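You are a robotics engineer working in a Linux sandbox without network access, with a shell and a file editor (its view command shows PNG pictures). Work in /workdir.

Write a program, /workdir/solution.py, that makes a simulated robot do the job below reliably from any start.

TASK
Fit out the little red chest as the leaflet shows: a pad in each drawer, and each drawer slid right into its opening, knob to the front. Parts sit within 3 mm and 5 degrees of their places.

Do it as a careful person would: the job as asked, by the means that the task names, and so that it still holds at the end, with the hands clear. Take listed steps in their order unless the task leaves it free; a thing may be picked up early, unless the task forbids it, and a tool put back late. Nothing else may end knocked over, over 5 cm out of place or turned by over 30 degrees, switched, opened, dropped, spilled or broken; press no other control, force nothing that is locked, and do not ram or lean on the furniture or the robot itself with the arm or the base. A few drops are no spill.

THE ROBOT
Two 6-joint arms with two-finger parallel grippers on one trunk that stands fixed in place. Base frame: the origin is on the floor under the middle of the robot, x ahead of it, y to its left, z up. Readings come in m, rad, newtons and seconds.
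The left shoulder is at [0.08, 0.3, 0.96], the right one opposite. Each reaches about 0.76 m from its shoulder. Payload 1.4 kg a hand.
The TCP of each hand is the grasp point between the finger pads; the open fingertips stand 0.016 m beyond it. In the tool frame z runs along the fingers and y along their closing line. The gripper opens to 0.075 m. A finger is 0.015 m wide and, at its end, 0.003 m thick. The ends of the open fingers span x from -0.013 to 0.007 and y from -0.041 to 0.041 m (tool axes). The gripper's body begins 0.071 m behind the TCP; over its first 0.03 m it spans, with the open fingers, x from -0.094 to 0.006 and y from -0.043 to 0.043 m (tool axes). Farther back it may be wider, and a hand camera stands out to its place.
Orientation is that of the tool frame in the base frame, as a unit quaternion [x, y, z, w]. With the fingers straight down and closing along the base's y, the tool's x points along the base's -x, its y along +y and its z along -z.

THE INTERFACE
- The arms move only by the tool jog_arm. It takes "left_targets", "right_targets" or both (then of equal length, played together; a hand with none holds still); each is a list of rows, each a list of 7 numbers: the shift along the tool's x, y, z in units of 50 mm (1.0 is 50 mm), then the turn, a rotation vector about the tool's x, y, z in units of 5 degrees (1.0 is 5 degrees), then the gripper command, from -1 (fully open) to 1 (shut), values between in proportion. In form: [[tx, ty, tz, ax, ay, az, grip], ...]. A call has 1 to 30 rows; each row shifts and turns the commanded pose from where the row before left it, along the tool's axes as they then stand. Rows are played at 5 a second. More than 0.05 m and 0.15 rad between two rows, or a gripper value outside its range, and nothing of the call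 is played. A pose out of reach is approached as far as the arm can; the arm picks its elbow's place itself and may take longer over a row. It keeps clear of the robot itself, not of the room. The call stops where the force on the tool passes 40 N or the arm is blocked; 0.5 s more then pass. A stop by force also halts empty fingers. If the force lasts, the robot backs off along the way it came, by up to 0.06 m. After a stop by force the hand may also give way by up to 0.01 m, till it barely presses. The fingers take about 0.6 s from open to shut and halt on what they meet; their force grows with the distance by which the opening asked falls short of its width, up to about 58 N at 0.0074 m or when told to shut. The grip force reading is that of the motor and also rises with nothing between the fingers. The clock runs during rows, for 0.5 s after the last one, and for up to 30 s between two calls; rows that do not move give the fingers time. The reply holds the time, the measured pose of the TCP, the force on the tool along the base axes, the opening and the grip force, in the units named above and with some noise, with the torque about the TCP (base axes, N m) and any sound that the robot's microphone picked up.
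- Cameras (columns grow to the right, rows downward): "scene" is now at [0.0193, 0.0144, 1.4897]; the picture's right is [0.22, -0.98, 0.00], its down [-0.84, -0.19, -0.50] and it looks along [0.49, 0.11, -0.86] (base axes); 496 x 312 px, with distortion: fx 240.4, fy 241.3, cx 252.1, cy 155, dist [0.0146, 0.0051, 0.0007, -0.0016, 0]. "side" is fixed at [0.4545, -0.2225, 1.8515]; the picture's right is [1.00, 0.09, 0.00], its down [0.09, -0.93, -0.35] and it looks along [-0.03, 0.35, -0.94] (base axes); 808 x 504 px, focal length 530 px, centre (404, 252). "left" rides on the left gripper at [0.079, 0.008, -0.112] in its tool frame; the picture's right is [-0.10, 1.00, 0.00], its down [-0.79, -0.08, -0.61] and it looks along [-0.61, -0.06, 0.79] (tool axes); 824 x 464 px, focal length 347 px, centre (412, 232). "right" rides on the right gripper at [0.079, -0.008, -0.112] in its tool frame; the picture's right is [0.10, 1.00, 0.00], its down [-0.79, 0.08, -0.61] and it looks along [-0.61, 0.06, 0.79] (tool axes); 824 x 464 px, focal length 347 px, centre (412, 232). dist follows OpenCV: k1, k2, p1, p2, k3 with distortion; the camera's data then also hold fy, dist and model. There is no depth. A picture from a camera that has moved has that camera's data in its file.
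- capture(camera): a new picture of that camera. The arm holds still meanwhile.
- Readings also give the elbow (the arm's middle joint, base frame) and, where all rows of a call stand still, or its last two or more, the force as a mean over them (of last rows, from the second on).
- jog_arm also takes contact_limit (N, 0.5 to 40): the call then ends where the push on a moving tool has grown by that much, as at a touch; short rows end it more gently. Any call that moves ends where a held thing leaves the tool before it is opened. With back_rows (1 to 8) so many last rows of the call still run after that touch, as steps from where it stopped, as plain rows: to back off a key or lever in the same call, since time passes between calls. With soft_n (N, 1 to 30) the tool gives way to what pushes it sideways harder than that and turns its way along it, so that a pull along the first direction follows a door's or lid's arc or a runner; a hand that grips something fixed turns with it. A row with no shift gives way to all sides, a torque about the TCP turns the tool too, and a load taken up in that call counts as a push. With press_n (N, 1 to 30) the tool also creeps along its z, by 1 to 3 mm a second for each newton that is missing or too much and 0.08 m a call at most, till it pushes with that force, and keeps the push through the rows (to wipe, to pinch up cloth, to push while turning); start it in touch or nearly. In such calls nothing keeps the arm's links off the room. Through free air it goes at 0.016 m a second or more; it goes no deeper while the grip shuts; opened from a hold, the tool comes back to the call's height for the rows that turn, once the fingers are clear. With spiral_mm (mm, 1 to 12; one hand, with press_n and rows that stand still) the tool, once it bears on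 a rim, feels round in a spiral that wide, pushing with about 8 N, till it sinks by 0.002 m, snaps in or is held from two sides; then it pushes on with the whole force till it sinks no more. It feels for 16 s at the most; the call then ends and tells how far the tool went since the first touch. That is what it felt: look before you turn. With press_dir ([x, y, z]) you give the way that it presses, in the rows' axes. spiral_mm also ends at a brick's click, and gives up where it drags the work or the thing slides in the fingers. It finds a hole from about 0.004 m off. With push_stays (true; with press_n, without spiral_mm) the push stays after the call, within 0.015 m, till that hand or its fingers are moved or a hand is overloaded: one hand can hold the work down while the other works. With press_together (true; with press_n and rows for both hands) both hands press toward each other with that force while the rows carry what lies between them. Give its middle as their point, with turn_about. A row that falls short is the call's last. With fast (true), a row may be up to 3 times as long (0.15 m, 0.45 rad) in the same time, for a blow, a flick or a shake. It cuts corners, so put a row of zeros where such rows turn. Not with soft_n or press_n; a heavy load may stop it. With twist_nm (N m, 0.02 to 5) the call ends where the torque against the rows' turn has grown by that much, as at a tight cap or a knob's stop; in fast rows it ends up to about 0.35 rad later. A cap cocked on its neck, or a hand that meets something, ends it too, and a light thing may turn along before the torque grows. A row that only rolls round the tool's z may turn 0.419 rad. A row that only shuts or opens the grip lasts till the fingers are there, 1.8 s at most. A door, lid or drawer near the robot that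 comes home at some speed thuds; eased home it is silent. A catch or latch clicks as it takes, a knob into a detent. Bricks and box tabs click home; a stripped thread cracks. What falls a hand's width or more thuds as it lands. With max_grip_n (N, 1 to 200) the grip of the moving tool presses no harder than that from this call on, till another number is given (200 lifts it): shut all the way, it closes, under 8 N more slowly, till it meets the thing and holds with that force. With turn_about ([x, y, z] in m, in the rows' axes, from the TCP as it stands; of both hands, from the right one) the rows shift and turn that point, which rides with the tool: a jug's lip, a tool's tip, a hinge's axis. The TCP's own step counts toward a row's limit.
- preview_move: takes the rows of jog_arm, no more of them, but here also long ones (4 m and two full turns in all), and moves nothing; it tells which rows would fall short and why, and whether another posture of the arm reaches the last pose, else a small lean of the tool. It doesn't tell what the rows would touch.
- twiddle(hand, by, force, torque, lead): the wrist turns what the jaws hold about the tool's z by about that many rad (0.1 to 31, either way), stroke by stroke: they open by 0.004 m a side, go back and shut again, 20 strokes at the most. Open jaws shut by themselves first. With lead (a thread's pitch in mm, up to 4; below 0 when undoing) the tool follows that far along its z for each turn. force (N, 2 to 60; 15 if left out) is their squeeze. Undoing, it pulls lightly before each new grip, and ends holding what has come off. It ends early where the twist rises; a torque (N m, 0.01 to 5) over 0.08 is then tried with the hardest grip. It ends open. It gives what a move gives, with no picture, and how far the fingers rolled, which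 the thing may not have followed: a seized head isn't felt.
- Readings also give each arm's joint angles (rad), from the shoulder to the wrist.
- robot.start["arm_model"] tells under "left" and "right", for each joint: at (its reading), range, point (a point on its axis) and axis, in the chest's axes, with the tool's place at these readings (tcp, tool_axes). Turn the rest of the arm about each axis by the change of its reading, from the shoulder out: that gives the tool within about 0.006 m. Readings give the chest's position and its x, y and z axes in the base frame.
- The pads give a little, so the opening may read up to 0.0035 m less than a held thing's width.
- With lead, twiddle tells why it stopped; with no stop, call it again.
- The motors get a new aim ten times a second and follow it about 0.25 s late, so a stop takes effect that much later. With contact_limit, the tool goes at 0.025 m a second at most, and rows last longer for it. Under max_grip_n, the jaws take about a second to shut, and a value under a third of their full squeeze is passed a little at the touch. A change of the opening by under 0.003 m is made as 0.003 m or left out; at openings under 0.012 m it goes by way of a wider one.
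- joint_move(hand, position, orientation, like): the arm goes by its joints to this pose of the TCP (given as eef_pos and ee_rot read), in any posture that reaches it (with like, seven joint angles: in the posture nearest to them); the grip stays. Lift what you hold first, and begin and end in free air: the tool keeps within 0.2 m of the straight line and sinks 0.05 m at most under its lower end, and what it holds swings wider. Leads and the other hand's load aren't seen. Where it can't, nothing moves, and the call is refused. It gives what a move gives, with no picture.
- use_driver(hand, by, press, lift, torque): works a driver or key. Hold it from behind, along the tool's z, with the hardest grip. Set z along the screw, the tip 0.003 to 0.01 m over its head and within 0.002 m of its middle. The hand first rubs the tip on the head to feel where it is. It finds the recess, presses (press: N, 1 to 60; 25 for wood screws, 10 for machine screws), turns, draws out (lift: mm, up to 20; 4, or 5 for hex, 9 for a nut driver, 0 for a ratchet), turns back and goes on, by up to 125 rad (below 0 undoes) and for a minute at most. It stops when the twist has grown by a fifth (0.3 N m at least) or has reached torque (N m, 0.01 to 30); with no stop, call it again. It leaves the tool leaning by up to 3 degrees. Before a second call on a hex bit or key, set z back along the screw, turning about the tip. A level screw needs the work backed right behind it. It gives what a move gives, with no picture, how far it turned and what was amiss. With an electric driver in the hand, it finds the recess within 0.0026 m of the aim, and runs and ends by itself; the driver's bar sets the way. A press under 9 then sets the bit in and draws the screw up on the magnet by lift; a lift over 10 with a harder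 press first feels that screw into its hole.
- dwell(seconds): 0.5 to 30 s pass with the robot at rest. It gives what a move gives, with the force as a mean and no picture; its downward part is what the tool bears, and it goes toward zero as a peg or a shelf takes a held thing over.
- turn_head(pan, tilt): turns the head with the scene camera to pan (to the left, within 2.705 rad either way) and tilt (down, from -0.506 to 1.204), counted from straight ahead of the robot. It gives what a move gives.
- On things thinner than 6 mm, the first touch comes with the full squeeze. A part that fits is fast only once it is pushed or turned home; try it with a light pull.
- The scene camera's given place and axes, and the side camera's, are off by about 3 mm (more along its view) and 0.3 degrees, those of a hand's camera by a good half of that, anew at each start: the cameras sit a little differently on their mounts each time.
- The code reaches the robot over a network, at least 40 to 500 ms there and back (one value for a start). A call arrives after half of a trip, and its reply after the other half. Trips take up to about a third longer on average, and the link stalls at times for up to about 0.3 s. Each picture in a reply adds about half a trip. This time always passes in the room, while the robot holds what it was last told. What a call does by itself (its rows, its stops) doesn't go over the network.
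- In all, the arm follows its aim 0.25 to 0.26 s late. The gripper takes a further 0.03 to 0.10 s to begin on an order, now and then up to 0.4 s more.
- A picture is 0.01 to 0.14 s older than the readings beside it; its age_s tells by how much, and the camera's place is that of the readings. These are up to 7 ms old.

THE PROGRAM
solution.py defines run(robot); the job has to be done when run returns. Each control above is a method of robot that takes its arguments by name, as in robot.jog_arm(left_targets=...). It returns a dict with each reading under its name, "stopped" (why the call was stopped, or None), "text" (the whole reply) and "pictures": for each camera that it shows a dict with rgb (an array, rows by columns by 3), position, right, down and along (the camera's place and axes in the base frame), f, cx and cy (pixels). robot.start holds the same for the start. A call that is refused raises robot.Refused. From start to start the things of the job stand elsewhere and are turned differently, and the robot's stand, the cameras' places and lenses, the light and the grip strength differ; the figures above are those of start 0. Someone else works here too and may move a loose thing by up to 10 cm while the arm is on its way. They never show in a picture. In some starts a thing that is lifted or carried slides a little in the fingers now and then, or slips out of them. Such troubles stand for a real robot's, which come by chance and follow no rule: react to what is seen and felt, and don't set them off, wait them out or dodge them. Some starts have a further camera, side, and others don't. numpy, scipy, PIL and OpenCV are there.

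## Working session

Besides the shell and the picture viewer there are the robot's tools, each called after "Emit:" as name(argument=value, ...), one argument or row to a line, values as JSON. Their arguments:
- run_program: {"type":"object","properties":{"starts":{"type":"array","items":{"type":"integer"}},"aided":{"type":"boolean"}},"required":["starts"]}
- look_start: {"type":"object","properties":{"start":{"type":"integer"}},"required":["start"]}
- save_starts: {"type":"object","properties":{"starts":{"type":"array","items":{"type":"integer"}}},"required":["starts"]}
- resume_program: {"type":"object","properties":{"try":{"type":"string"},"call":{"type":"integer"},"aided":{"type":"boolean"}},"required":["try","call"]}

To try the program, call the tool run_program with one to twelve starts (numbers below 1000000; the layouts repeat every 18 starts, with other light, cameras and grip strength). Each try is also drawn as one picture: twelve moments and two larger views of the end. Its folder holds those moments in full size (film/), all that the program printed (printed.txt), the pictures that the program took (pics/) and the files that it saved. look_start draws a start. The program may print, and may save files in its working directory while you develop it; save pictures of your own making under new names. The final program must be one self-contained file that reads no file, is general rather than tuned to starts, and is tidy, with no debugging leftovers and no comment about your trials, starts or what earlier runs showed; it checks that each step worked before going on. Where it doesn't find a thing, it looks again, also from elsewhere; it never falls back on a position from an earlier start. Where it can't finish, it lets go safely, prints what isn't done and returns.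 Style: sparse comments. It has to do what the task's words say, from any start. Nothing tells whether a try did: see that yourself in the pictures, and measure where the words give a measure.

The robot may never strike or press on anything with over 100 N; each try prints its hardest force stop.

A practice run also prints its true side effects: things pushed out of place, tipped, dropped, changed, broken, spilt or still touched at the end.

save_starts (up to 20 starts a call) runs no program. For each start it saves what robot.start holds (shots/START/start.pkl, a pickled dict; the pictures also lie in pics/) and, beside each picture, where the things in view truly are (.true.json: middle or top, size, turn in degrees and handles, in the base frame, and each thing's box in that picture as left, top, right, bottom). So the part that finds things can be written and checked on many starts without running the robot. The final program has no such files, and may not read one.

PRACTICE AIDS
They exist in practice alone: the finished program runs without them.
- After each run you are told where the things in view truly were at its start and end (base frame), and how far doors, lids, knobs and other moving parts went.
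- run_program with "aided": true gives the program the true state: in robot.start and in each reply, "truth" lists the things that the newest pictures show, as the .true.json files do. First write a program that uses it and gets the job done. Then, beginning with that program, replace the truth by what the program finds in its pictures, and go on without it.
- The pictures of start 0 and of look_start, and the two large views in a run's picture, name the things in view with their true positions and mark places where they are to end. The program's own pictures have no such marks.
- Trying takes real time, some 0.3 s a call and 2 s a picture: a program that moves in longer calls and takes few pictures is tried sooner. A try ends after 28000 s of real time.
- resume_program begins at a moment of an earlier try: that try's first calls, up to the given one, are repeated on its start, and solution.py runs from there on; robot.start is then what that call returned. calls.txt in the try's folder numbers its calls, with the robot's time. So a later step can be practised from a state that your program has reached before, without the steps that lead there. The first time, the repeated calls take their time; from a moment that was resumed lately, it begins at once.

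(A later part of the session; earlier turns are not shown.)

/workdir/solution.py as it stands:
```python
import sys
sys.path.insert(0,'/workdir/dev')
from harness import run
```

```bash
cd /workdir; cat src/d_arm.py src/f_motions.py
```

```text
# ---------------------------------------------------------------- arms

UPPER, FORE, FORE_BEND, WRIST, HAND, HAND_OFFSET = 0.264, 0.2522, 0.2403, 0.074, 0.1662, 0.0446
LOW = np.array([-2.58, -1.536, 0.36, -1.536, 0.035, -2.059])
HIGH = np.array([2.58, 2.059, 3.054, 1.536, 3.107, 2.059])
PARK = np.array([-1.15, -0.1, 1.85, 1.3, np.pi / 2, 0.0])
WIDEST, GRIP_N = 0.075, 10
FAST, STEADY, SLOW, CREEP = 0.03, 0.018, 0.008, 0.002


class Trouble(Exception):
    """A step went otherwise than planned; the table has to be looked at anew."""


class NoWay(Trouble):
    """Nothing was found, or no step; the next try is less choosy."""


def tool(yaw, lean, side=0.0):
    """Fingers down with the camera looking along yaw; lean points them that way, side to its left."""
    return rz(yaw) @ rx(side) @ ry(np.pi - lean)


def camera_pose(picture):
    u, _, v = np.linalg.svd(np.c_[picture["right"], picture["down"], picture["along"]])
    return pose(u @ v, picture["position"])


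def finger_balls():
    balls = []
    for z in (15, 8, 1, -8, -18, -28, -39, -50):
        far = np.interp(z, (-67, -43, 1, 16), (-60, -54, -23, -9))
        thick = np.interp(z, (-50, -5, 16), (25, 9, 2))
        balls += [(2, 1, z, 1), (2, thick - 1, z, 1), (far + 1, 1, z, 1), (far / 2, 0.8 * thick - 1, z, 1)]
    return np.array(balls) / 1000


FINGER_BALLS = finger_balls()
HAND_BALLS = np.vstack([grid((-82, -57, -32, -7), (-31, 0, 31), (-78,), (13,)),
                        grid((-44.6,), (0,), (-120, -166), (38,)), grid((30, 55), (0,), (-124,), (14,)),
                        [(80, 0, -114, 22), (90, 0, -128, 22)]]) / 1000


def hand_balls(opening):
    finger = FINGER_BALLS + (0, opening / 2, 0, 0)
    return np.vstack([finger, finger * (1, -1, 1, 1), HAND_BALLS])


def placed(T, balls):
    points = apply(T.astype(np.float32), balls[:, :3].astype(np.float32))
    return np.concatenate([points, np.broadcast_to(balls[:, 3:], points.shape[:-1] + (1,))], -1, dtype=np.float32)


class Arm:
    """An arm in the head camera's map. Its joint offsets are learnt from what its camera sees."""

    def __init__(self, robot, name):
        self.robot, self.name, self.side = robot, name, SIDE[name]
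        self.base = np.array([0.06, 0.3 * self.side, 0.96])
        self.offset = np.zeros(9)
        self.doubt = np.diag(np.square([0.01, 0.018, 0.025, 0.045, 0.035, 0.055, 0.005, 0.005, 0.002]))
        self.read(robot.start)
        self.aim, self.heading, self.trim = self.q.copy(), np.zeros(6), np.zeros((2, 6))
        self.span, self.load, self.held, self.snags, self.lags = WIDEST, None, None, [], 0
        self.lens, self.grey = robot.start["pictures"][name], np.full(3, 140.0)
        self.mount = inv(self.pose) @ camera_pose(self.lens)

    def read(self, reply):
        self.q = np.delete(reply[self.name + "_joint angles"], 2)
        self.opening = reply[self.name + "_opening"]

    def chain(self, q, offset):
        """Poses of the elbow, the wrist and the tool."""
        a, b, c, d, e, f = np.moveaxis(q + offset[:6], -1, 0)
        elbow = shift(*(self.base + offset[6:])) @ rz(-self.side * a) @ shift(0.02) @ ry(b) @ shift(z=UPPER) @ ry(c)
        wrist = elbow @ ry(-FORE_BEND) @ shift(z=FORE) @ ry(FORE_BEND + d)
        hand = wrist @ shift(z=WRIST) @ rx(self.side * (np.pi / 2 - e)) @ rz(-self.side * f)
        return elbow, wrist, hand @ shift(HAND_OFFSET, 0, HAND)

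    def forward(self, q):
        return self.chain(q, self.offset)[2]

    @property
    def pose(self):
        return self.forward(self.q)

    def joints(self, T):
        """Joint readings for tool poses, and the slack left to the limits (below 0: out of reach)."""
        x, y, z = np.moveaxis((T @ (-HAND_OFFSET, 0, -HAND, 1))[..., :3] - self.base - self.offset[6:], -1, 0)
        yaw = np.arctan2(y, x)
        A = rz(-yaw) @ T
        pitch = np.arctan2(A[..., 0, 2], A[..., 2, 2]) % (2 * np.pi)
        side = -np.arcsin(np.clip(A[..., 1, 2], -1, 1))
        roll = np.arctan2(A[..., 1, 0], A[..., 1, 1])
        r, z = np.hypot(x, y) - 0.02 - WRIST * np.sin(pitch), z - WRIST * np.cos(pitch)
        bend = np.arccos(np.clip((r * r + z * z - UPPER ** 2 - FORE ** 2) / (2 * UPPER * FORE), -1, 1))
        lift = np.arctan2(r, z) - np.arctan2(FORE * np.sin(bend), UPPER + FORE * np.cos(bend))
        q = np.stack([-self.side * yaw, lift, bend + FORE_BEND, pitch - lift - bend - FORE_BEND,
                      np.pi / 2 - self.side * side, -self.side * roll], -1) - self.offset[:6]
        return q, np.minimum((q - LOW) * (1, 1, 0.25, 1, 1, 1), HIGH - q).min(-1) - 0.02

    def nearest(self, T):
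        return np.clip(self.joints(T)[0], LOW + (0.04, 0.04, 0.2, 0.04, 0.04, 0.04), HIGH - 0.04)

    def carried(self, T):
        """The load as items, with the tool at T."""
        return self.load.squeezed(self.opening).items(T @ self.held) if self.load else []

    def solids(self):
        """Convex solids that cover the arm, as another camera sees it."""
        elbow, wrist, _ = (T[:3, 3] for T in self.chain(self.q, self.offset))
        cube, balls = grid(*[(-1, 1)] * 3), placed(self.pose, hand_balls(self.opening))
        links = [np.vstack([a + 0.06 * cube, b + 0.06 * cube]) for a, b in ((self.base, elbow), (elbow, wrist))]
        links.append((balls[:, None, :3] + (balls[:, None, 3:] + 0.008) * cube).reshape(-1, 3))
        return links + [corners(*item, 0.008) for item in self.carried(self.pose)]

    def balls(self, q, opening):
        """Balls (x, y, z, radius) that fill the hand and the forearm."""
        elbow, _, hand = self.chain(q, self.offset)
        forearm = grid([0], [0], (0.13, 0.19, FORE), [0.036])
        return np.concatenate([placed(hand, hand_balls(opening)), placed(elbow @ ry(-FORE_BEND), forearm)], -2)

    def friction(self, q, heading):
        """How far the command has to lead each joint to move it that way."""
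        reach = UPPER * np.sin(q[1]) + FORE * np.sin(q[1] + q[2] - FORE_BEND)
        band = np.array([0.0035, 0.002 + 0.024 * max(reach, 0.2), 0.0065, 0.004, 0.0045, 0.004])
        return heading * band + np.where(heading > 0, *self.trim)

    def play(self, aims, moving=True):
        """Send the arm after these joint aims, one a row."""
        way, angle = gap(self.forward(self.aim), self.forward(aims[0]))
        aims = np.vstack([np.linspace(self.aim, aims[0], int(max(way / 0.04, angle / 0.13)) + 2)[1:], aims[1:]])
        poses = self.chain(np.vstack([self.aim, aims]), np.zeros(9))[2]
        rows = to_vector(inv(poses[:-1]) @ poses[1:]) / np.repeat((0.05, np.radians(5)), 3)
        rows = np.c_[rows, np.full(len(rows), 1 - 2 * self.span / WIDEST)]
        for first in range(0, len(rows), 30):
            reply = self.robot.jog_arm(**{self.name + "_targets": rows[first:first + 30].tolist()},
                                       max_grip_n=GRIP_N)
            self.read(reply)
            self.aim = aims[first:first + 30][-1]
            if moving:
                self.lags = (self.lags + 1) * (gap(self.forward(self.aim), self.pose)[0] > 0.035)
            halted = reply["stopped"] or " short" in reply["text"]
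            if halted or moving and self.lags > 1:
                self.aim = self.q.copy()
            if moving and (halted or self.lags):
                self.snags.append(self.pose)
                raise Trouble(f"the {self.name} arm was stopped: {reply['stopped'] or 'it fell short'}")

    def follow(self, corners, pace, free=True):
        """Move the joints through these corners, the tool going pace metres a row."""
        aims, aim, last = [], self.aim, self.q
        asked = np.zeros(6, bool)
        for corner in corners:
            samples = self.forward(np.linspace(last, corner, 9))
            way, angle = gap(samples[:-1], samples[1:])
            count = int(max(8 * way.max() / pace, 8 * angle.max() / min(0.1, 8 * pace),
                            abs(corner - last).max() / min(0.08, 8 * pace))) + 1
            moving = abs(corner - last) > 0.0008
            self.heading = np.where(moving, np.sign(corner - last), self.heading)
            asked |= moving
            for q in np.linspace(last, corner, count + 1)[1:]:
                aim = np.where(asked, q + self.friction(q, self.heading), aim)
                aims.append(aim)
            last = corner
        self.play(np.array(aims + aims[-1:] * (pace > SLOW)))
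        if free:
            J = to_vector(inv(self.pose) @ self.forward(self.q + 1e-4 * np.eye(6))) * np.repeat((1e4, 1e3), 3)
            miss = self.aim - self.q - self.friction(last, self.heading)
            miss = np.linalg.solve(J @ J.T + 0.1 ** 2 * np.eye(6), J @ J.T @ miss).clip(-0.008, 0.008) * asked
            self.trim = np.clip(self.trim + 0.55 * miss * [self.heading > 0, self.heading < 0], -0.02, 0.02)

    def line(self, poses, pace, free=True):
        """Move the tool straight from pose to pose."""
        path, last = [], self.pose
        for T in poses:
            way, angle = gap(last, T)
            step = to_vector(inv(last) @ T)
            count = int(max(way / max(2 * pace, 0.01), angle / 0.1)) + 1
            path += [last @ from_vector(step * (i + 1) / count) for i in range(count)]
            last = T
        q, slack = self.joints(np.array(path))
        if slack.min() < -0.015:
            raise Trouble(f"out of the {self.name} arm's reach")
        self.follow(q, pace, free)

    def settle(self, T, within=0.001):
        for _ in range(4):
            way, angle = gap(self.pose, T)
            if way < within and angle < 8 * within:
                break
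            self.line([T], SLOW)
            if gap(self.pose, T)[0] > 0.013:
                raise Trouble(f"the {self.name} hand has met something")

    def grip(self, span):
        self.span = span
        for _ in range(6):
            before = self.opening
            self.play(np.tile(self.aim, (2, 1)), moving=False)
            if abs(self.opening - span) < 0.001 or abs(self.opening - before) < 0.0005:
                break

    def empty(self):
        """Shut the fingers to feel whether the load has slipped out."""
        self.grip(0.0)
        if self.opening < SHUT:
            self.load.last, self.load = flat(self.pose @ self.held), None
        return self.load is None

    def park(self):
        """End a move to the parking place by its joints, which also sets the command anew."""
        T = self.chain(PARK, np.zeros(9))[2]
        turn = Rotation.from_matrix(T[:3, :3]).as_quat().tolist()
        self.read(self.robot.joint_move(hand=self.name, position=T[:3, 3].tolist(), orientation=turn,
                                        like=np.insert(PARK, 2, 0.0).tolist()))
        self.aim = PARK.copy()

    def view(self, picture, T, opening):
        fingers = [(FINGER + (0, opening / 2, 0)) * (1, s, 1) for s in (1, -1)]
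        return View(picture, T @ self.mount, [apply(T, solid) for solid in [BODY] + fingers], T[:2, 3], self.grey)

    def look(self):
        for _ in range(3):
            picture = self.robot.capture(camera=self.name)["pictures"][self.name]
            if gap(camera_pose(picture), self.chain(self.q, np.zeros(9))[2] @ self.mount)[0] < 0.0015:
                break
            self.read(self.robot.dwell(seconds=0.5))
        view = self.view(picture, self.pose, self.opening)
        self.grey = view.grey
        return view

    @functools.lru_cache(maxsize=None)
    def window(self, opening):
        """A view in the tool's frame, and how far each pixel is clear of the fingers and the border."""
        view = self.view(self.lens, pose(), opening)
        inner = cv2.distanceTransform(np.pad(view.open, 1).astype(np.uint8), cv2.DIST_L2, 3)[1:-1, 1:-1]
        return view, np.minimum(inner / 45, 1)

    def learn(self, seen, mapped, scatter):
        """Correct the joint offsets by a thing that stands on the table; returns its pose after that."""
        def place(offset):
            T = self.chain(self.q, offset)[2] @ relative
            return np.r_[T[:3, 3] - mapped[:3, 3], rotvec(T @ inv(mapped))]

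        relative = inv(self.pose) @ seen
        miss = place(self.offset)
        H = np.stack([place(self.offset + 1e-4 * step) - miss for step in np.eye(9)], 1) / 1e-4
        noise = np.hypot((0.003, 0.003, 0.001, 0.006, 0.006, 0.03), 1.5 * scatter)
        self.doubt += np.diag([0.002 ** 2] * 6 + [0.0005 ** 2] * 3)
        for shifted in ([0, 1, 5], [2, 3, 4]):
            if miss @ np.linalg.solve(H @ self.doubt @ H.T + np.diag(noise ** 2), miss) > 5.5 ** 2:
                noise[shifted] = 1.0
        gain = self.doubt @ H.T @ np.linalg.inv(H @ self.doubt @ H.T + np.diag(noise ** 2))
        self.offset, self.doubt = self.offset - gain @ miss, self.doubt - gain @ H @ self.doubt
        return self.pose @ relative


# ---------------------------------------------------------------- the hand's paths round the things

SHUT = 0.002
PUSH_STEP = 0.04, 0.6
TIP = shift(0.003, 0, -0.016)


def grasp_pose(tips, end, lean, back):
    """The tool in a part's frame: fingers on its long sides, the camera facing that end of it."""
    sin, cos = np.sin(lean), np.cos(lean)
    at = shift(0, -end * (back + 0.010 * sin + 0.003 * cos), tips + 0.016 * cos + 0.003 * sin)
    return at @ tool(end * np.pi / 2, lean)


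def grasp_poses(tips, *styles):
    return np.array([grasp_pose(tips, end, *style) for end in (1, -1) for style in styles + ((-0.3, -0.02),)])


GRASPS = {**dict.fromkeys(DRAWERS, grasp_poses(0.007, (0.55, 0.03), (0.75, 0.03), (0.3, 0.03),
                                               (0.3, 0), (0.55, 0), (0, 0))),
          **dict.fromkeys(PADS, grasp_poses(0.0125, (0.3, 0), (0.55, 0), (0, 0),
                                            (0.72, 0), (0.3, 0.015), (0.55, 0.015)))}
GRASP_COSTS = np.tile(np.r_[0.03 * np.arange(6), 0.4], 2)
OPENING = {**dict.fromkeys(DRAWERS, 0.072), **dict.fromkeys(PADS, 0.066)}
SLIDING_GRASPS = 2


def descent(T):
    return np.stack([raised(T, 0.035), T], -3)


def filling(end):
    """A pad's poses in its drawer's frame: one end dips in and finds its wall, then the other follows."""
    inside, depth, pitch = np.array([(0.01, -0.018, 0.2), (0.01, 0.008, 0.2), (-0.005, 0.008, 0.2),
                                     (-0.007, 0.006, 0)]).T
    return shift(0, end * (0.042 - inside), 0.030 - depth) @ rx(-end * pitch) @ shift(y=-end * 0.0415)


FILLINGS = np.array([filling(end) @ rz(yaw) for end in (1, -1) for yaw in (0, np.pi)])


def tamping(place):
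    """The fingertips' way in a drawer's frame, from the raised part of a pad that lies there to its seat."""
    rise = place[2, :2] + place[:2, 3]
    spot = np.r_[rise / abs(rise).max() * (0.012, 0.026), 0.022]
    start, seat = apply(place, spot)[0], apply(SEATED, spot)[0]
    beyond = seat - np.r_[0.007 * rise / np.linalg.norm(rise), 0]
    return pose(p=np.array([start + 0.025 * UP, start - 0.003 * UP, np.r_[beyond[:2], start[2] - 0.008],
                            beyond - 0.006 * UP]))


def sliding(cell, side):
    """A drawer's poses in the chest's frame: a lower corner enters first and settles into the cell's."""
    wall, depth, floor, yaw, pitch = np.array([
        (0.005, -0.022, 0.006, 0.13, 0.12), (0.005, -0.008, 0.005, 0.13, 0.12), (0.005, 0.005, 0.005, 0.13, 0.12),
        (0.001, 0.005, -0.001, 0.13, 0.12), (-0.0015, 0.009, -0.001, 0.13, 0.1), (-0.001, 0.015, -0.001, 0.04, 0.05),
        (0.0007, 0.053, 0.0003, 0, 0)]).T
    corner = home(cell) @ shift(side * (CELL_HALF - wall), depth - 0.045, floor)
    return corner @ rz(side * yaw) @ rx(pitch) @ shift(-side * 0.028, -0.045)


SLIDINGS = np.array([[sliding(cell, side) for side in (1, -1)] for cell in range(4)])


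def poking(cell, out):
    """The tool's poses in the chest's frame as the edge of the shut fingers pushes a knob home."""
    fingers = tool(np.pi / 2, np.array([[0.6], [0.78]])) @ shift(0.016, 0, -0.0085)
    return home(cell) @ shift(0, np.array([-out - 0.014, 0.006]) - 0.060, 0.015) @ fingers


def pointing(yaw, lean, roll):
    """The tool with the tip of its shut fingers at the origin."""
    return tool(yaw, lean) @ rz(roll) @ TIP


def drawer_hands(floor):
    """Tool poses in a drawer's frame with the fingertips on its floor and the rest clear of its walls."""
    styles = grid(np.arange(12) * np.pi / 6, (0.15, 0.35, 0.5, 0.62, 0.9), np.arange(8) * np.pi / 4)
    hands = raised(pointing(*styles.T), floor + 0.003)
    balls = placed(hands, hand_balls(SHUT))
    height = balls[..., 2] - balls[..., 3]
    within = np.where(height[..., None] < 0.033, balls[..., :2], 0)
    low, high = within.min(1), within.max(1)
    play = ((0.042, 0.07) - (high - low)) / 2
    good = (play > 0).all(1) & (height.min(1) > floor)
    return np.concatenate([(shift(*(play * (0, end) - (low + high) / 2).T) @ hands)[good] for end in (0, 1, -1)])


def pinch_hands():
    """Tool poses in a pad's frame that take it by one end, straight or a little askance."""
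    hands = []
    for end, lean, yaw, tilt in grid((1, -1), (0.9, 0.7, 0.4, 0, -0.5), (0, 0.25, -0.25), (0, 0.2, -0.2)):
        tips = shift(0, -end * (0.031 - 0.02 * abs(yaw)), 0.009 + 0.012 * abs(tilt))
        hands.append(tips @ rz(end * np.pi / 2 + yaw) @ tool(0, lean) @ rx(tilt) @ shift(-0.003, 0, -0.016))
    return np.array(hands)


def push_hands(height, top):
    """Tool poses that touch the plane x = 0, up to the height top, with the fingertips alone."""
    low_part = top < 0.03
    styles = grid((0, 0.6, -0.6, 1.15, -1.15) + (1.5, -1.5) * low_part, (0.3, 0.55, 0.85) + (1.15,) * low_part,
                  np.arange(8) * np.pi / 4)
    hands = raised(pointing(*styles.T), height)
    x, y, z, r = np.moveaxis(placed(hands, hand_balls(SHUT)), -1, 0)
    tip = (z < height + 0.014) & (abs(y) < 0.012)
    low, flank, high = (np.where(part, x + r, -1).max(1) for part in (
        tip, ~tip & (z < height + 0.014), (z > height + 0.034) & (z - r < top + 0.012)))
    return (shift(-low) @ hands)[(flank <= low) & (high < low - 0.005) & ((z - r).min(1) > 0.6 * height)]


def hook_hands():
    """Tool poses that reach over the chest and touch the top edge of the plane x = 0 from beyond it."""
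    turns = pointing(*grid(np.pi + np.array((0, 0.4, -0.4, 0.8, -0.8)), (0.55, 0.68), [0]).T)
    return shift(-0.021 * turns[:, 0, 2] / turns[:, 2, 2] - 0.005 * abs(turns[:, 0, 1]), 0, 0.07) @ turns


def strokes(kind):
    """Spots to push at, in the middle and at both ends of each face, and how the thing then moves (vx, vy, turn)."""
    half, frames, twists = SHAPES[kind].half, [], []
    for face, end in itertools.product(range(4), (0, 1, -1)):
        yaw, (depth, width) = face * np.pi / 2, np.roll(half, face)
        aside = end * (width - 0.011)
        turn = -aside / np.sum((0.75 * half + 0.006) ** 2)
        frames.append(rz(yaw) @ shift(-depth, aside))
        twists.append(np.r_[rz(yaw)[:2, 0], turn] / np.hypot(1 / PUSH_STEP[0], turn / PUSH_STEP[1]))
    return np.array(frames), np.array(twists)


def pushed(twist, share):
    vx, vy, turn = np.moveaxis(twist * np.asarray(share)[..., None], -1, 0)
    return rz(turn / 2) @ shift(vx * np.sinc(turn / 2 / np.pi), vy * np.sinc(turn / 2 / np.pi)) @ rz(turn / 2)


def chest_pushes():
    """Tool poses and costs by stroke and style. The open front is pushed at its plinth; hooks take a face's middle."""
    hands = np.concatenate([push_hands(0.026, 0.091), hook_hands()])
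    hooked, (face, end) = hands[:, 2, 3] > 0.06, grid(range(4), range(3)).T[..., None]
    plinth = (face == 1) & ~hooked
    return raised(hands, -0.014 * plinth), hooked, np.where(hooked, np.where(end, np.inf, 0.2), 0.5 * plinth)


PUSH_HANDS, HOOKED, PUSH_COSTS = chest_pushes()
PUSH_FRAMES, PUSH_TWISTS = strokes("chest")
TOPPLE_HANDS = push_hands(0.04, 0.056)


def toppling(kind, T):
    """For a part on its side: the fingertips' way against its upper edge, and where it then comes to lie."""
    shape = SHAPES[kind]
    frame = on_table(*apply(T, (0, 0, shape.height))[0, :2], np.arctan2(-T[1, 2], -T[0, 2]))
    way = frame @ shift(np.array([-0.014, -0.014, 0.035]), 0, np.array([0.035, 0, 0]))
    return way, facing(frame @ shift(shape.height + shape.half[0]), T)


@functools.lru_cache(maxsize=None)
def gestures(kind, filled):
    """Ways to move a part over the table, in its frame: tool poses, opening, the hand's shifts, the part's moves.

    A drawer is drawn by its floor, and not sideways, which would tip it; a pad is pinched at one end, or nudged.
    """
    angle, length = grid(np.arange(16) * np.pi / 8, (0.03, 0.05, 0.075, 0.1, 0.13, 0.16, 0.2)).T
    angle, length = (a[(abs(np.cos(angle)) < 0.75) | (kind in PADS)] for a in (angle, length))
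    ways = np.c_[np.cos(angle), np.sin(angle), 0 * angle]
    slack = 1 / (abs(ways[:, :2]) / (0.008, 0.014)).max(1) if kind in DRAWERS and not filled else 0.0
    draws = np.linspace(0, ways.T * (length + slack + 0.006), 3).transpose(2, 0, 1), pose(p=ways * length[:, None])
    if kind in DRAWERS:
        return [(drawer_hands(0.025 if filled else 0.005), SHUT, *draws)]
    found = [(pinch_hands(), WIDEST, *draws)]
    for frame, twist in zip(*strokes(kind)):
        moves = pushed(twist, np.outer((0.7, 1.4), (0, 0.5, 1)))
        shifts = (moves @ frame @ shift(np.array((-0.012, 0.004, 0.004))) - frame)[..., :3, 3]
        found.append((frame @ push_hands(0.009, 0.022), SHUT, shifts, moves[:, -1]))
    return found
```

```bash
cd /workdir/dev; bash build.sh; cp /tmp/final.py /workdir/solution.py; cd /tmp; python -c "
import importlib.util,time
t=time.time()
s=importlib.util.spec_from_file_location('s','/workdir/solution.py'); m=importlib.util.module_from_spec(s); s.loader.exec_module(m); print('ok',time.time()-t)"; sed -n 125,150p /workdir/dev/harness.py; python -c "print([ (n,n%18) for n in range(1008,1026)])"
```

```text
once numpy 12
once run 2181
once __missing__ 181
2186 lines
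ok 0.3753931522369385
def report(truth):
    """errors of the end state against the leaflet"""
    c=[t for t in truth if 'chest' in t['name']][0]; C=truth_pose(c); out=[]
    for t in truth:
        if 'pad' in t['name'] or t['name']=='card drawer':
            p=apply(inv(C),t['centre'])[0]*1000; out.append('%s(%.0f,%.0f,%.0f)'%(t['name'][0],*p))
    return ' '.join(out)
def verdict(truth):
    if not truth: return 'no truth'
    C=truth_pose([t for t in truth if 'chest' in t['name']][0]); worst={}
    for t in truth:
        if t['name'] in ('card drawer','brooch pad','ring pad'):
            p=apply(inv(C),t['centre'])[0]; d=t['name']=='card drawer'; a=wrap(np.radians(t['yaw'])-yaw_of(C)); a=abs(np.degrees(a if d else wrap(2*a)/2))
            levels=(0.035,0.0705) if d else (0.034,) if 'brooch' in t['name'] else (0.069,)
            e=min(np.linalg.norm(p-(s*CELL_X,-0.0095 if d else -0.002,z)) for s in (-1,1) for z in levels)
            worst.setdefault('drawers' if d else 'pads',[]).append((e*1000,a,t['tilt']))
    return ' '.join('%d %s: %.1f mm %.0f deg tilt %.0f;'%(len(v),k,*np.max(v,0)) for k,v in worst.items())
def resumed(spy):
    """a resumed try lacks the start's pictures, and what the map knew"""
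    import json
    start=dict(spy.r.dwell(seconds=0.5)); start['pictures']={c:spy.r.capture(camera=c)['pictures'][c] for c in SIDE}; spy.start=start
    def init2(self,robot):
        init(self,robot); w=self.world; plan=json.load(open('/workdir/dev/resume.json'))
        for i in plan['filled']:
            w.drawers[i].inside=[(PADS[i],SEATED)]; w.parts.remove([p for p in w.parts if p.kind==PADS[i]][0])
        for i in range(plan.get('in',0)): w.set_in(i,0.0)
[(1008, 0), (1009, 1), (1010, 2), (1011, 3), (1012, 4), (1013, 5), (1014, 6), (1015, 7), (1016, 8), (1017, 9), (1018, 10), (1019, 11), (1020, 12), (1021, 13), (1022, 14), (1023, 15), (1024, 16), (1025, 17)]
```

Emit:
run_program(
  starts=[1008,1009,1010,1011,1012,1013,1014,1015,1016],
  aided=false,
)

```text
start 1008: the program ran to its end; ended at 1491 s after 722 calls; force stops 0; side effects: none; picture: runs/037_start1008/film.png
truly, at the start (base frame, m): drawer chest case middle [0.367, 0.091, 0.785], turned 116.0 degrees; card drawer middle [0.541, -0.148, 0.755], turned -27.0 degrees; brooch pad middle [0.445, 0.388, 0.751], turned -74.0 degrees; card drawer middle [0.435, 0.227, 0.755], turned -39.0 degrees; brooch pad middle [0.686, -0.019, 0.751], turned -12.0 degrees; card drawer middle [0.498, -0.016, 0.755], turned -42.0 degrees; ring pad middle [0.408, 0.479, 0.751], turned -34.0 degrees; card drawer middle [0.223, 0.267, 0.755], turned -82.0 degrees; ring pad middle [0.61, 0.102, 0.751], turned -67.0 degrees; leaflet middle [0.69, 0.389, 0.873], turned -44.0 degrees
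truly, at the end (base frame, m): drawer chest case middle [0.434, 0.003, 0.785], turned 155.0 degrees; card drawer middle [0.466, -0.001, 0.775], turned 155.0 degrees; brooch pad middle [0.408, 0.018, 0.774], turned 154.0 degrees; card drawer middle [0.411, 0.025, 0.775], turned 154.0 degrees; brooch pad middle [0.462, -0.008, 0.774], turned 155.0 degrees; card drawer middle [0.466, -0.001, 0.81], turned 155.0 degrees; ring pad middle [0.407, 0.018, 0.809], turned 155.0 degrees; card drawer middle [0.41, 0.025, 0.81], turned 155.0 degrees; ring pad middle [0.462, -0.008, 0.809], turned -25.0 degrees
Looking again: out of the left arm's reach
Looking again: the pink drawer missed its opening
Each drawer has its pad and is home

start 1009: the program ran to its end; ended at 1118 s after 532 calls; force stops 0; side effects: none; picture: runs/037_start1009/film.png
truly, at the start (base frame, m): drawer chest case middle [0.539, 0.094, 0.785], turned 110.0 degrees; card drawer middle [0.368, -0.168, 0.755], turned -98.0 degrees; brooch pad middle [0.507, 0.246, 0.751], turned -96.0 degrees; card drawer middle [0.352, 0.192, 0.755], turned 126.0 degrees; brooch pad middle [0.559, -0.175, 0.751], turned 41.0 degrees; card drawer middle [0.331, -0.051, 0.755], turned -59.0 degrees; ring pad middle [0.492, 0.36, 0.751], turned -67.0 degrees; card drawer middle [0.31, 0.368, 0.755], turned -166.0 degrees; ring pad middle [0.471, -0.027, 0.751], turned -87.0 degrees; movement cover middle [0.435, -0.4, 0.756], turned 0.0 degrees
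truly, at the end (base frame, m): drawer chest case middle [0.466, 0.079, 0.785], turned 168.0 degrees; card drawer middle [0.497, 0.082, 0.775], turned 168.0 degrees; brooch pad middle [0.435, 0.088, 0.774], turned -12.0 degrees; card drawer middle [0.437, 0.095, 0.775], turned 168.0 degrees; brooch pad middle [0.495, 0.075, 0.774], turned -12.0 degrees; card drawer middle [0.497, 0.082, 0.81], turned 168.0 degrees; ring pad middle [0.435, 0.087, 0.809], turned -12.0 degrees; card drawer middle [0.437, 0.094, 0.81], turned 168.0 degrees; ring pad middle [0.496, 0.075, 0.809], turned 168.0 degrees; movement cover middle [0.435, -0.4, 0.756], turned 0.0 degrees; long divider middle [0.455, -0.49, 0.761], turned 0.0 degrees; short divider middle [0.455, -0.535, 0.761], turned 0.0 degrees; short divider middle [0.455, -0.58, 0.761], turned 0.0 degrees; divider rack middle [0.455, -0.535, 0.748], turned -90.0 degrees; parts rest middle [0.46, -0.4, 0.747], turned 0.0 degrees; wing knob middle [0.505, -0.4, 0.759], turned -90.0 degrees
Looking again: the cream part has moved
Each drawer has its pad and is home

start 1010: the program ran to its end; ended at 946 s after 370 calls; force stops 0; side effects: none; picture: runs/037_start1010/film.png
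truly, at the start (base frame, m): drawer chest case middle [0.528, 0.085, 0.785], turned -23.0 degrees; card drawer middle [0.438, -0.277, 0.755], turned -83.0 degrees; brooch pad middle [0.533, 0.228, 0.751], turned -82.0 degrees; card drawer middle [0.376, 0.216, 0.755], turned -92.0 degrees; brooch pad middle [0.615, -0.275, 0.751], turned -90.0 degrees; card drawer middle [0.435, -0.107, 0.755], turned -66.0 degrees; ring pad middle [0.526, 0.332, 0.751], turned -97.0 degrees; card drawer middle [0.389, 0.299, 0.755], turned 97.0 degrees; ring pad middle [0.567, -0.177, 0.751], turned -88.0 degrees; movement cover middle [0.485, -0.45, 0.756], turned 0.0 degrees
truly, at the end (base frame, m): drawer chest case middle [0.53, 0.086, 0.785], turned -21.0 degrees; card drawer middle [0.498, 0.088, 0.775], turned -22.0 degrees; brooch pad middle [0.559, 0.073, 0.774], turned -22.0 degrees; card drawer middle [0.556, 0.066, 0.775], turned -22.0 degrees; brooch pad middle [0.501, 0.095, 0.774], turned -22.0 degrees; card drawer middle [0.499, 0.088, 0.81], turned -21.0 degrees; ring pad middle [0.558, 0.073, 0.809], turned 159.0 degrees; card drawer middle [0.556, 0.066, 0.81], turned -21.0 degrees; ring pad middle [0.502, 0.095, 0.809], turned -21.0 degrees; movement cover middle [0.485, -0.45, 0.756], turned 0.0 degrees; long divider middle [0.505, -0.54, 0.761], turned 0.0 degrees; short divider middle [0.505, -0.585, 0.761], turned 0.0 degrees; divider rack middle [0.505, -0.585, 0.748], turned -90.0 degrees; parts rest middle [0.51, -0.45, 0.747], turned 0.0 degrees; short divider middle [0.505, -0.63, 0.761], turned 0.0 degrees
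Each drawer has its pad and is home

start 1011: the program ran to its end; ended at 1224 s after 604 calls; force stops 0; side effects: none; picture: runs/037_start1011/film.png
truly, at the start (base frame, m): drawer chest case middle [0.41, 0.051, 0.785], turned 66.0 degrees; card drawer middle [0.24, -0.207, 0.755], turned -139.0 degrees; brooch pad middle [0.575, -0.03, 0.751], turned -165.0 degrees; card drawer middle [0.574, 0.116, 0.755], turned -119.0 degrees; brooch pad middle [0.38, -0.285, 0.751], turned -1.0 degrees; card drawer middle [0.309, -0.049, 0.755], turned -141.0 degrees; ring pad middle [0.721, 0.154, 0.751], turned 88.0 degrees; card drawer middle [0.599, 0.26, 0.755], turned -153.0 degrees; ring pad middle [0.436, -0.122, 0.751], turned -168.0 degrees; movement cover middle [0.166, -0.378, 0.756], turned -45.0 degrees; parts rest middle [0.184, -0.396, 0.747], turned -45.0 degrees; wing knob middle [0.216, -0.428, 0.759], turned -135.0 degrees; leaflet middle [0.672, -0.27, 0.873], turned -124.0 degrees
truly, at the end (base frame, m): drawer chest case middle [0.411, 0.126, 0.785], turned 3.0 degrees; card drawer middle [0.381, 0.115, 0.775], turned 4.0 degrees; brooch pad middle [0.441, 0.125, 0.774], turned 3.0 degrees; card drawer middle [0.442, 0.118, 0.775], turned 3.0 degrees; card drawer middle [0.381, 0.115, 0.81], turned 3.0 degrees; ring pad middle [0.442, 0.126, 0.809], turned -177.0 degrees; card drawer middle [0.442, 0.118, 0.81], turned 3.0 degrees; ring pad middle [0.38, 0.122, 0.809], turned -177.0 degrees; short divider middle [0.085, -0.488, 0.761], turned -45.0 degrees; long divider middle [0.117, -0.456, 0.761], turned -45.0 degrees; short divider middle [0.053, -0.52, 0.761], turned -45.0 degrees; divider rack middle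 [0.085, -0.488, 0.748], turned -135.0 degrees; wing knob middle [0.216, -0.428, 0.759], turned -135.0 degrees; movement cover middle [0.166, -0.378, 0.756], turned -45.0 degrees; parts rest middle [0.184, -0.396, 0.747], turned -45.0 degrees; leaflet middle [0.162, -0.876, 0.873], turned -135.0 degrees
Looking again: the yellow drawer missed its opening
Each drawer has its pad and is home

start 1012: the program ran to its end; ended at 1072 s after 439 calls; force stops 0; side effects: none; picture: runs/037_start1012/film.png
truly, at the start (base frame, m): drawer chest case middle [0.456, 0.033, 0.785], turned 66.0 degrees; card drawer middle [0.207, -0.177, 0.755], turned 36.0 degrees; brooch pad middle [0.648, 0.056, 0.751], turned -155.0 degrees; card drawer middle [0.515, 0.17, 0.755], turned -143.0 degrees; brooch pad middle [0.373, -0.305, 0.751], turned -137.0 degrees; card drawer middle [0.315, -0.083, 0.755], turned -141.0 degrees; ring pad middle [0.725, 0.182, 0.751], turned -115.0 degrees; card drawer middle [0.606, 0.237, 0.755], turned 35.0 degrees; ring pad middle [0.395, -0.182, 0.751], turned -111.0 degrees; movement cover middle [0.166, -0.378, 0.756], turned -45.0 degrees; parts rest middle [0.184, -0.396, 0.747], turned -45.0 degrees; wing knob middle [0.216, -0.428, 0.759], turned -135.0 degrees; long divider middle [0.117, -0.456, 0.761], turned -45.0 degrees; leaflet middle [0.708, -0.247, 0.873], turned -129.0 degrees
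truly, at the end (base frame, m): drawer chest case middle [0.386, -0.015, 0.785], turned -17.0 degrees; card drawer middle [0.134, -0.243, 0.755], turned 38.0 degrees; brooch pad middle [0.648, 0.056, 0.751], turned -155.0 degrees; card drawer middle [0.515, 0.17, 0.755], turned -143.0 degrees; brooch pad middle [0.373, -0.305, 0.751], turned -137.0 degrees; card drawer middle [0.585, -0.118, 0.755], turned -26.0 degrees; ring pad middle [0.725, 0.182, 0.751], turned -115.0 degrees; card drawer middle [0.606, 0.237, 0.755], turned 35.0 degrees; ring pad middle [0.266, -0.213, 0.751], turned -10.0 degrees; long divider middle [0.117, -0.456, 0.761], turned -45.0 degrees; short divider middle [0.085, -0.488, 0.761], turned -45.0 degrees; short divider middle [0.053, -0.52, 0.761], turned -45.0 degrees; divider rack middle [0.085, -0.488, 0.748], turned -135.0 degrees; wing knob middle [0.216, -0.428, 0.759], turned -135.0 degrees; movement cover middle [0.166, -0.378, 0.756], turned -45.0 degrees; parts rest middle [0.184, -0.396, 0.747], turned -45.0 degrees
truly, parts that move: glue warmer heat switch turns from -7 (shut) to 7 (open) degrees: -7 at the start, -7 to -7 on the way, -7 at the end
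ng again: can't find these parts: teal
Looking again: can't find these parts: teal
Looking again: can't find these parts: teal
Looking again: can't find these parts: teal
Looking again: can't find these parts: teal
Looking again: can't find these parts: teal
Looking again: no way to get a pad into the teal drawer
Looking again: no way to get a pad into the teal drawer
Looking again: no way to get a pad into the teal drawer
Looking again: no way to get a pad into the teal drawer
Looking again: no way to get a pad into the teal drawer
Looking again: no way to get a pad into the teal drawer
Looking again: no way to get a pad into the teal drawer
Looking again: no way to get a pad into the teal drawer
Looking again: no way to get a pad into the teal drawer
Looking again: no way to get a pad into the teal drawer
Looking again: no way to get a pad into the teal drawer
Looking again: no way to get a pad into the teal drawer
Looking again: no way to get a pad into the teal drawer
Looking again: no way to get a pad into the teal drawer
Looking again: no way to get a pad into the teal drawer
Looking again: no way to get a pad into the teal drawer
Looking again: no way to get a pad into the teal drawer
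Looking again: no way to get a pad into the teal drawer
Looking again: no way to get a pad into the teal drawer
Looking again: no way to get a pad into the teal drawer
Looking again: no way to get a pad into the teal drawer
Looking again: no way to get a pad into the teal drawer
Looking again: no way to get a pad into the teal drawer
Looking again: no way to get a pad into the teal drawer
Looking again: no way to get a pad into the teal drawer
Looking again: no way to get a pad into the teal drawer
Looking again: no way to get a pad into the teal drawer
Looking again: no way to get a pad into the teal drawer
Looking again: no way to get a pad into the teal drawer
Looking again: no way to get a pad into the teal drawer
Looking again: no way to get a pad into the teal drawer
Looking again: no way to get a pad into the teal drawer
Looking again: no way to get a pad into the teal drawer
Looking again: no way to get a pad into the teal drawer
Not done: no pad is seated in the teal drawer; the teal drawer isn't home in its opening; no pad is seated in the yellow drawer; the yellow drawer isn't home in its opening; no pad is seated in the pink drawer; the pink drawer isn't home in its opening; no pad is seated in the purple drawer; the purple drawer isn't home in its opening

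start 1013: the program ran to its end; ended at 1302 s after 633 calls; force stops 0; side effects: none; picture: runs/037_start1013/film.png
truly, at the start (base frame, m): drawer chest case middle [0.436, 0.078, 0.785], turned 71.0 degrees; card drawer middle [0.257, -0.256, 0.755], turned -39.0 degrees; brooch pad middle [0.629, -0.04, 0.751], turned -109.0 degrees; card drawer middle [0.586, 0.133, 0.755], turned -110.0 degrees; brooch pad middle [0.501, -0.309, 0.751], turned -133.0 degrees; card drawer middle [0.307, -0.105, 0.755], turned -169.0 degrees; ring pad middle [0.712, 0.014, 0.751], turned -154.0 degrees; card drawer middle [0.655, 0.213, 0.755], turned -152.0 degrees; ring pad middle [0.521, -0.146, 0.751], turned -79.0 degrees; movement cover middle [0.166, -0.378, 0.756], turned -45.0 degrees; wing knob middle [0.216, -0.428, 0.759], turned -135.0 degrees; parts rest middle [0.184, -0.396, 0.747], turned -45.0 degrees; long divider middle [0.117, -0.456, 0.761], turned -45.0 degrees; short divider middle [0.085, -0.488, 0.761], turned -45.0 degrees; divider rack middle [0.085, -0.488, 0.748], turned -135.0 degrees
truly, at the end (base frame, m): drawer chest case middle [0.5, 0.094, 0.785], turned -11.0 degrees; card drawer middle [0.468, 0.09, 0.775], turned -11.0 degrees; brooch pad middle [0.53, 0.085, 0.774], turned -11.0 degrees; card drawer middle [0.528, 0.078, 0.775], turned -11.0 degrees; brooch pad middle [0.47, 0.097, 0.774], turned -11.0 degrees; card drawer middle [0.468, 0.09, 0.81], turned -11.0 degrees; ring pad middle [0.529, 0.086, 0.809], turned -11.0 degrees; card drawer middle [0.528, 0.079, 0.81], turned -11.0 degrees; ring pad middle [0.47, 0.097, 0.809], turned 169.0 degrees; long divider middle [0.117, -0.456, 0.761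], turned -45.0 degrees; short divider middle [0.085, -0.488, 0.761], turned -45.0 degrees; short divider middle [0.053, -0.52, 0.761], turned -45.0 degrees; divider rack middle [0.085, -0.488, 0.748], turned -135.0 degrees; wing knob middle [0.216, -0.428, 0.759], turned -135.0 degrees; movement cover middle [0.166, -0.378, 0.756], turned -45.0 degrees; parts rest middle [0.184, -0.396, 0.747], turned -45.0 degrees
Each drawer has its pad and is home

start 1014: the program ran to its end; ended at 1149 s after 704 calls; force stops 0; side effects: none; picture: runs/037_start1014/film.png
truly, at the start (base frame, m): drawer chest case middle [0.536, 0.078, 0.785], turned 163.0 degrees; card drawer middle [0.405, -0.243, 0.755], turned 72.0 degrees; brooch pad middle [0.529, 0.193, 0.751], turned -77.0 degrees; card drawer middle [0.402, 0.191, 0.755], turned -86.0 degrees; brooch pad middle [0.558, -0.289, 0.751], turned -63.0 degrees; card drawer middle [0.448, -0.06, 0.755], turned -101.0 degrees; ring pad middle [0.688, 0.296, 0.751], turned -112.0 degrees; card drawer middle [0.35, 0.293, 0.755], turned -107.0 degrees; ring pad middle [0.572, -0.183, 0.751], turned -100.0 degrees; movement cover middle [0.485, -0.45, 0.756], turned 0.0 degrees; long divider middle [0.505, -0.54, 0.761], turned 0.0 degrees; parts rest middle [0.51, -0.45, 0.747], turned 0.0 degrees; short divider middle [0.505, -0.585, 0.761], turned 0.0 degrees; divider rack middle [0.505, -0.585, 0.748], turned -90.0 degrees; wing knob middle [0.555, -0.45, 0.759], turned -90.0 degrees; short divider middle [0.505, -0.63, 0.761], turned 0.0 degrees
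truly, at the end (base frame, m): drawer chest case middle [0.513, 0.109, 0.785], turned -175.0 degrees; card drawer middle [0.543, 0.121, 0.775], turned -175.0 degrees; brooch pad middle [0.482, 0.109, 0.774], turned -176.0 degrees; card drawer middle [0.482, 0.116, 0.775], turned -176.0 degrees; brooch pad middle [0.543, 0.114, 0.774], turned 4.0 degrees; card drawer middle [0.542, 0.121, 0.81], turned -176.0 degrees; ring pad middle [0.482, 0.109, 0.809], turned -176.0 degrees; card drawer middle [0.482, 0.116, 0.81], turned -175.0 degrees; ring pad middle [0.542, 0.114, 0.809], turned -176.0 degrees; movement cover middle [0.485, -0.45, 0.756], turned 0.0 degrees; long divider middle [0.505, -0.54, 0.761], turned 0.0 degrees; short divider middle [0.505, -0.585, 0.761], turned 0.0 degrees; parts rest middle [0.51, -0.45, 0.747], turned 0.0 degrees; divider rack middle [0.505, -0.585, 0.748], turned -90.0 degrees; short divider middle [0.505, -0.63, 0.761], turned 0.0 degrees
Each drawer has its pad and is home

start 1015: the program ran to its end; ended at 1206 s after 506 calls; force stops 0; side effects: none; picture: runs/037_start1015/film.png
truly, at the start (base frame, m): drawer chest case middle [0.507, -0.064, 0.785], turned 93.0 degrees; card drawer middle [0.372, -0.304, 0.755], turned -91.0 degrees; brooch pad middle [0.55, 0.188, 0.751], turned -90.0 degrees; card drawer middle [0.335, 0.074, 0.755], turned -62.0 degrees; brooch pad middle [0.685, -0.311, 0.751], turned -78.0 degrees; card drawer middle [0.354, -0.179, 0.755], turned -133.0 degrees; ring pad middle [0.617, 0.277, 0.751], turned -87.0 degrees; card drawer middle [0.337, 0.25, 0.755], turned -89.0 degrees; ring pad middle [0.516, -0.199, 0.751], turned 69.0 degrees
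truly, at the end (base frame, m): drawer chest case middle [0.487, -0.051, 0.785], turned 180.0 degrees; card drawer middle [0.518, -0.042, 0.775], turned 180.0 degrees; brooch pad middle [0.456, -0.048, 0.774], turned 179.0 degrees; card drawer middle [0.456, -0.041, 0.775], turned 179.0 degrees; brooch pad middle [0.518, -0.049, 0.774], turned 179.0 degrees; card drawer middle [0.517, -0.041, 0.81], turned 179.0 degrees; ring pad middle [0.457, -0.049, 0.809], turned 180.0 degrees; card drawer middle [0.457, -0.042, 0.81], turned 180.0 degrees; ring pad middle [0.517, -0.048, 0.809], turned -1.0 degrees; movement cover middle [0.485, -0.5, 0.756], turned 0.0 degrees; long divider middle [0.505, -0.59, 0.761], turned 0.0 degrees; parts rest middle [0.51, -0.5, 0.747], turned 0.0 degrees; short divider middle [0.505, -0.635, 0.761], turned 0.0 degrees
Each drawer has its pad and is home

start 1016: the program ran to its end; ended at 970 s after 487 calls; force stops 0; side effects: none; picture: runs/037_start1016/film.png
truly, at the start (base frame, m): drawer chest case middle [0.318, -0.173, 0.785], turned -4.0 degrees; card drawer middle [0.36, -0.399, 0.755], turned 64.0 degrees; brooch pad middle [0.451, 0.004, 0.751], turned -58.0 degrees; card drawer middle [0.3, -0.001, 0.755], turned -117.0 degrees; brooch pad middle [0.61, -0.415, 0.751], turned -63.0 degrees; card drawer middle [0.353, -0.294, 0.755], turned -90.0 degrees; ring pad middle [0.577, 0.116, 0.751], turned -74.0 degrees; card drawer middle [0.301, 0.127, 0.755], turned -96.0 degrees; ring pad middle [0.46, -0.186, 0.751], turned -131.0 degrees; movement cover middle [0.435, -0.6, 0.756], turned 0.0 degrees
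truly, at the end (base frame, m): drawer chest case middle [0.315, -0.168, 0.785], turned -7.0 degrees; brooch pad middle [0.345, -0.174, 0.774], turned 173.0 degrees; card drawer middle [0.344, -0.182, 0.775], turned -7.0 degrees; brooch pad middle [0.283, -0.166, 0.774], turned 173.0 degrees; card drawer middle [0.284, -0.174, 0.81], turned -7.0 degrees; ring pad middle [0.346, -0.174, 0.809], turned 173.0 degrees; card drawer middle [0.345, -0.182, 0.81], turned -7.0 degrees; ring pad middle [0.285, -0.167, 0.809], turned -7.0 degrees; movement cover middle [0.435, -0.6, 0.756], turned 0.0 degrees; parts rest middle [0.46, -0.6, 0.747], turned 0.0 degrees; long divider middle [0.455, -0.69, 0.761], turned 0.0 degrees; wing knob middle [0.505, -0.6, 0.759], turned -90.0 degrees; short divider middle [0.455, -0.735, 0.761], turned 0.0 degrees; divider rack middle [0.455, -0.735, 0.748], turned -90.0 degrees
Looking again: the right arm was stopped: stopped in row 6 (right hand): the held thing left the tool; the commanded pose is now the measured one
Each drawer has its pad and is home
```

```bash
cd /workdir; ls runs/037_start1012 runs/037_start1012/film; ls runs/037_start1012/pics | wc -l; head -12 runs/037_start1012/printed.txt; wc -l runs/037_start1012/calls.txt; cut -c1-110 runs/037_start1012/calls.txt | head -40; diff /tmp/final.py solution.py && echo same
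```

```text
runs/037_start1012:
calls.txt
film
film.png
pics
printed.txt
solution.py

runs/037_start1012/film:
00_0s.png
01_158s.png
02_438s.png
03_618s.png
04_794s.png
05_846s.png
06_904s.png
07_971s.png
08_980s.png
09_1024s.png
10_1068s.png
11_1072s.png
254
Looking again: the teal part isn't where it was
Looking again: can't find these parts: teal
Looking again: can't find these parts: teal
Looking again: can't find these parts: teal
Looking again: can't find these parts: teal
Looking again: can't find these parts: teal
Looking again: can't find these parts: teal
Looking again: no way to get a pad into the teal drawer
Looking again: no way to get a pad into the teal drawer
Looking again: no way to get a pad into the teal drawer
Looking again: no way to get a pad into the teal drawer
Looking again: no way to get a pad into the teal drawer
439 runs/037_start1012/calls.txt
1 4.1 s jog_arm
2 5.1 s joint_move
3 11.0 s jog_arm
4 12.0 s joint_move
5 13.3 s turn_head
6 13.5 s capture
7 29.9 s jog_arm
8 30.1 s capture
9 37.4 s jog_arm
10 38.4 s joint_move
11 39.6 s turn_head
12 39.8 s capture
13 46.6 s jog_arm
14 53.5 s jog_arm
15 54.8 s jog_arm
16 55.0 s capture
17 61.8 s jog_arm
18 68.6 s jog_arm
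19 69.9 s jog_arm
20 70.9 s joint_move
21 72.1 s turn_head
22 72.3 s capture
23 74.0 s turn_head
24 74.2 s capture
25 76.3 s turn_head
26 76.7 s capture
27 78.4 s turn_head
28 78.7 s capture
29 85.8 s jog_arm
30 87.7 s jog_arm
31 87.9 s capture
32 95.9 s jog_arm
33 96.1 s capture
34 97.7 s jog_arm
35 102.4 s jog_arm
36 103.7 s jog_arm
37 104.0 s capture
38 111.1 s jog_arm
39 112.2 s jog_arm
40 112.5 s capture
same
```

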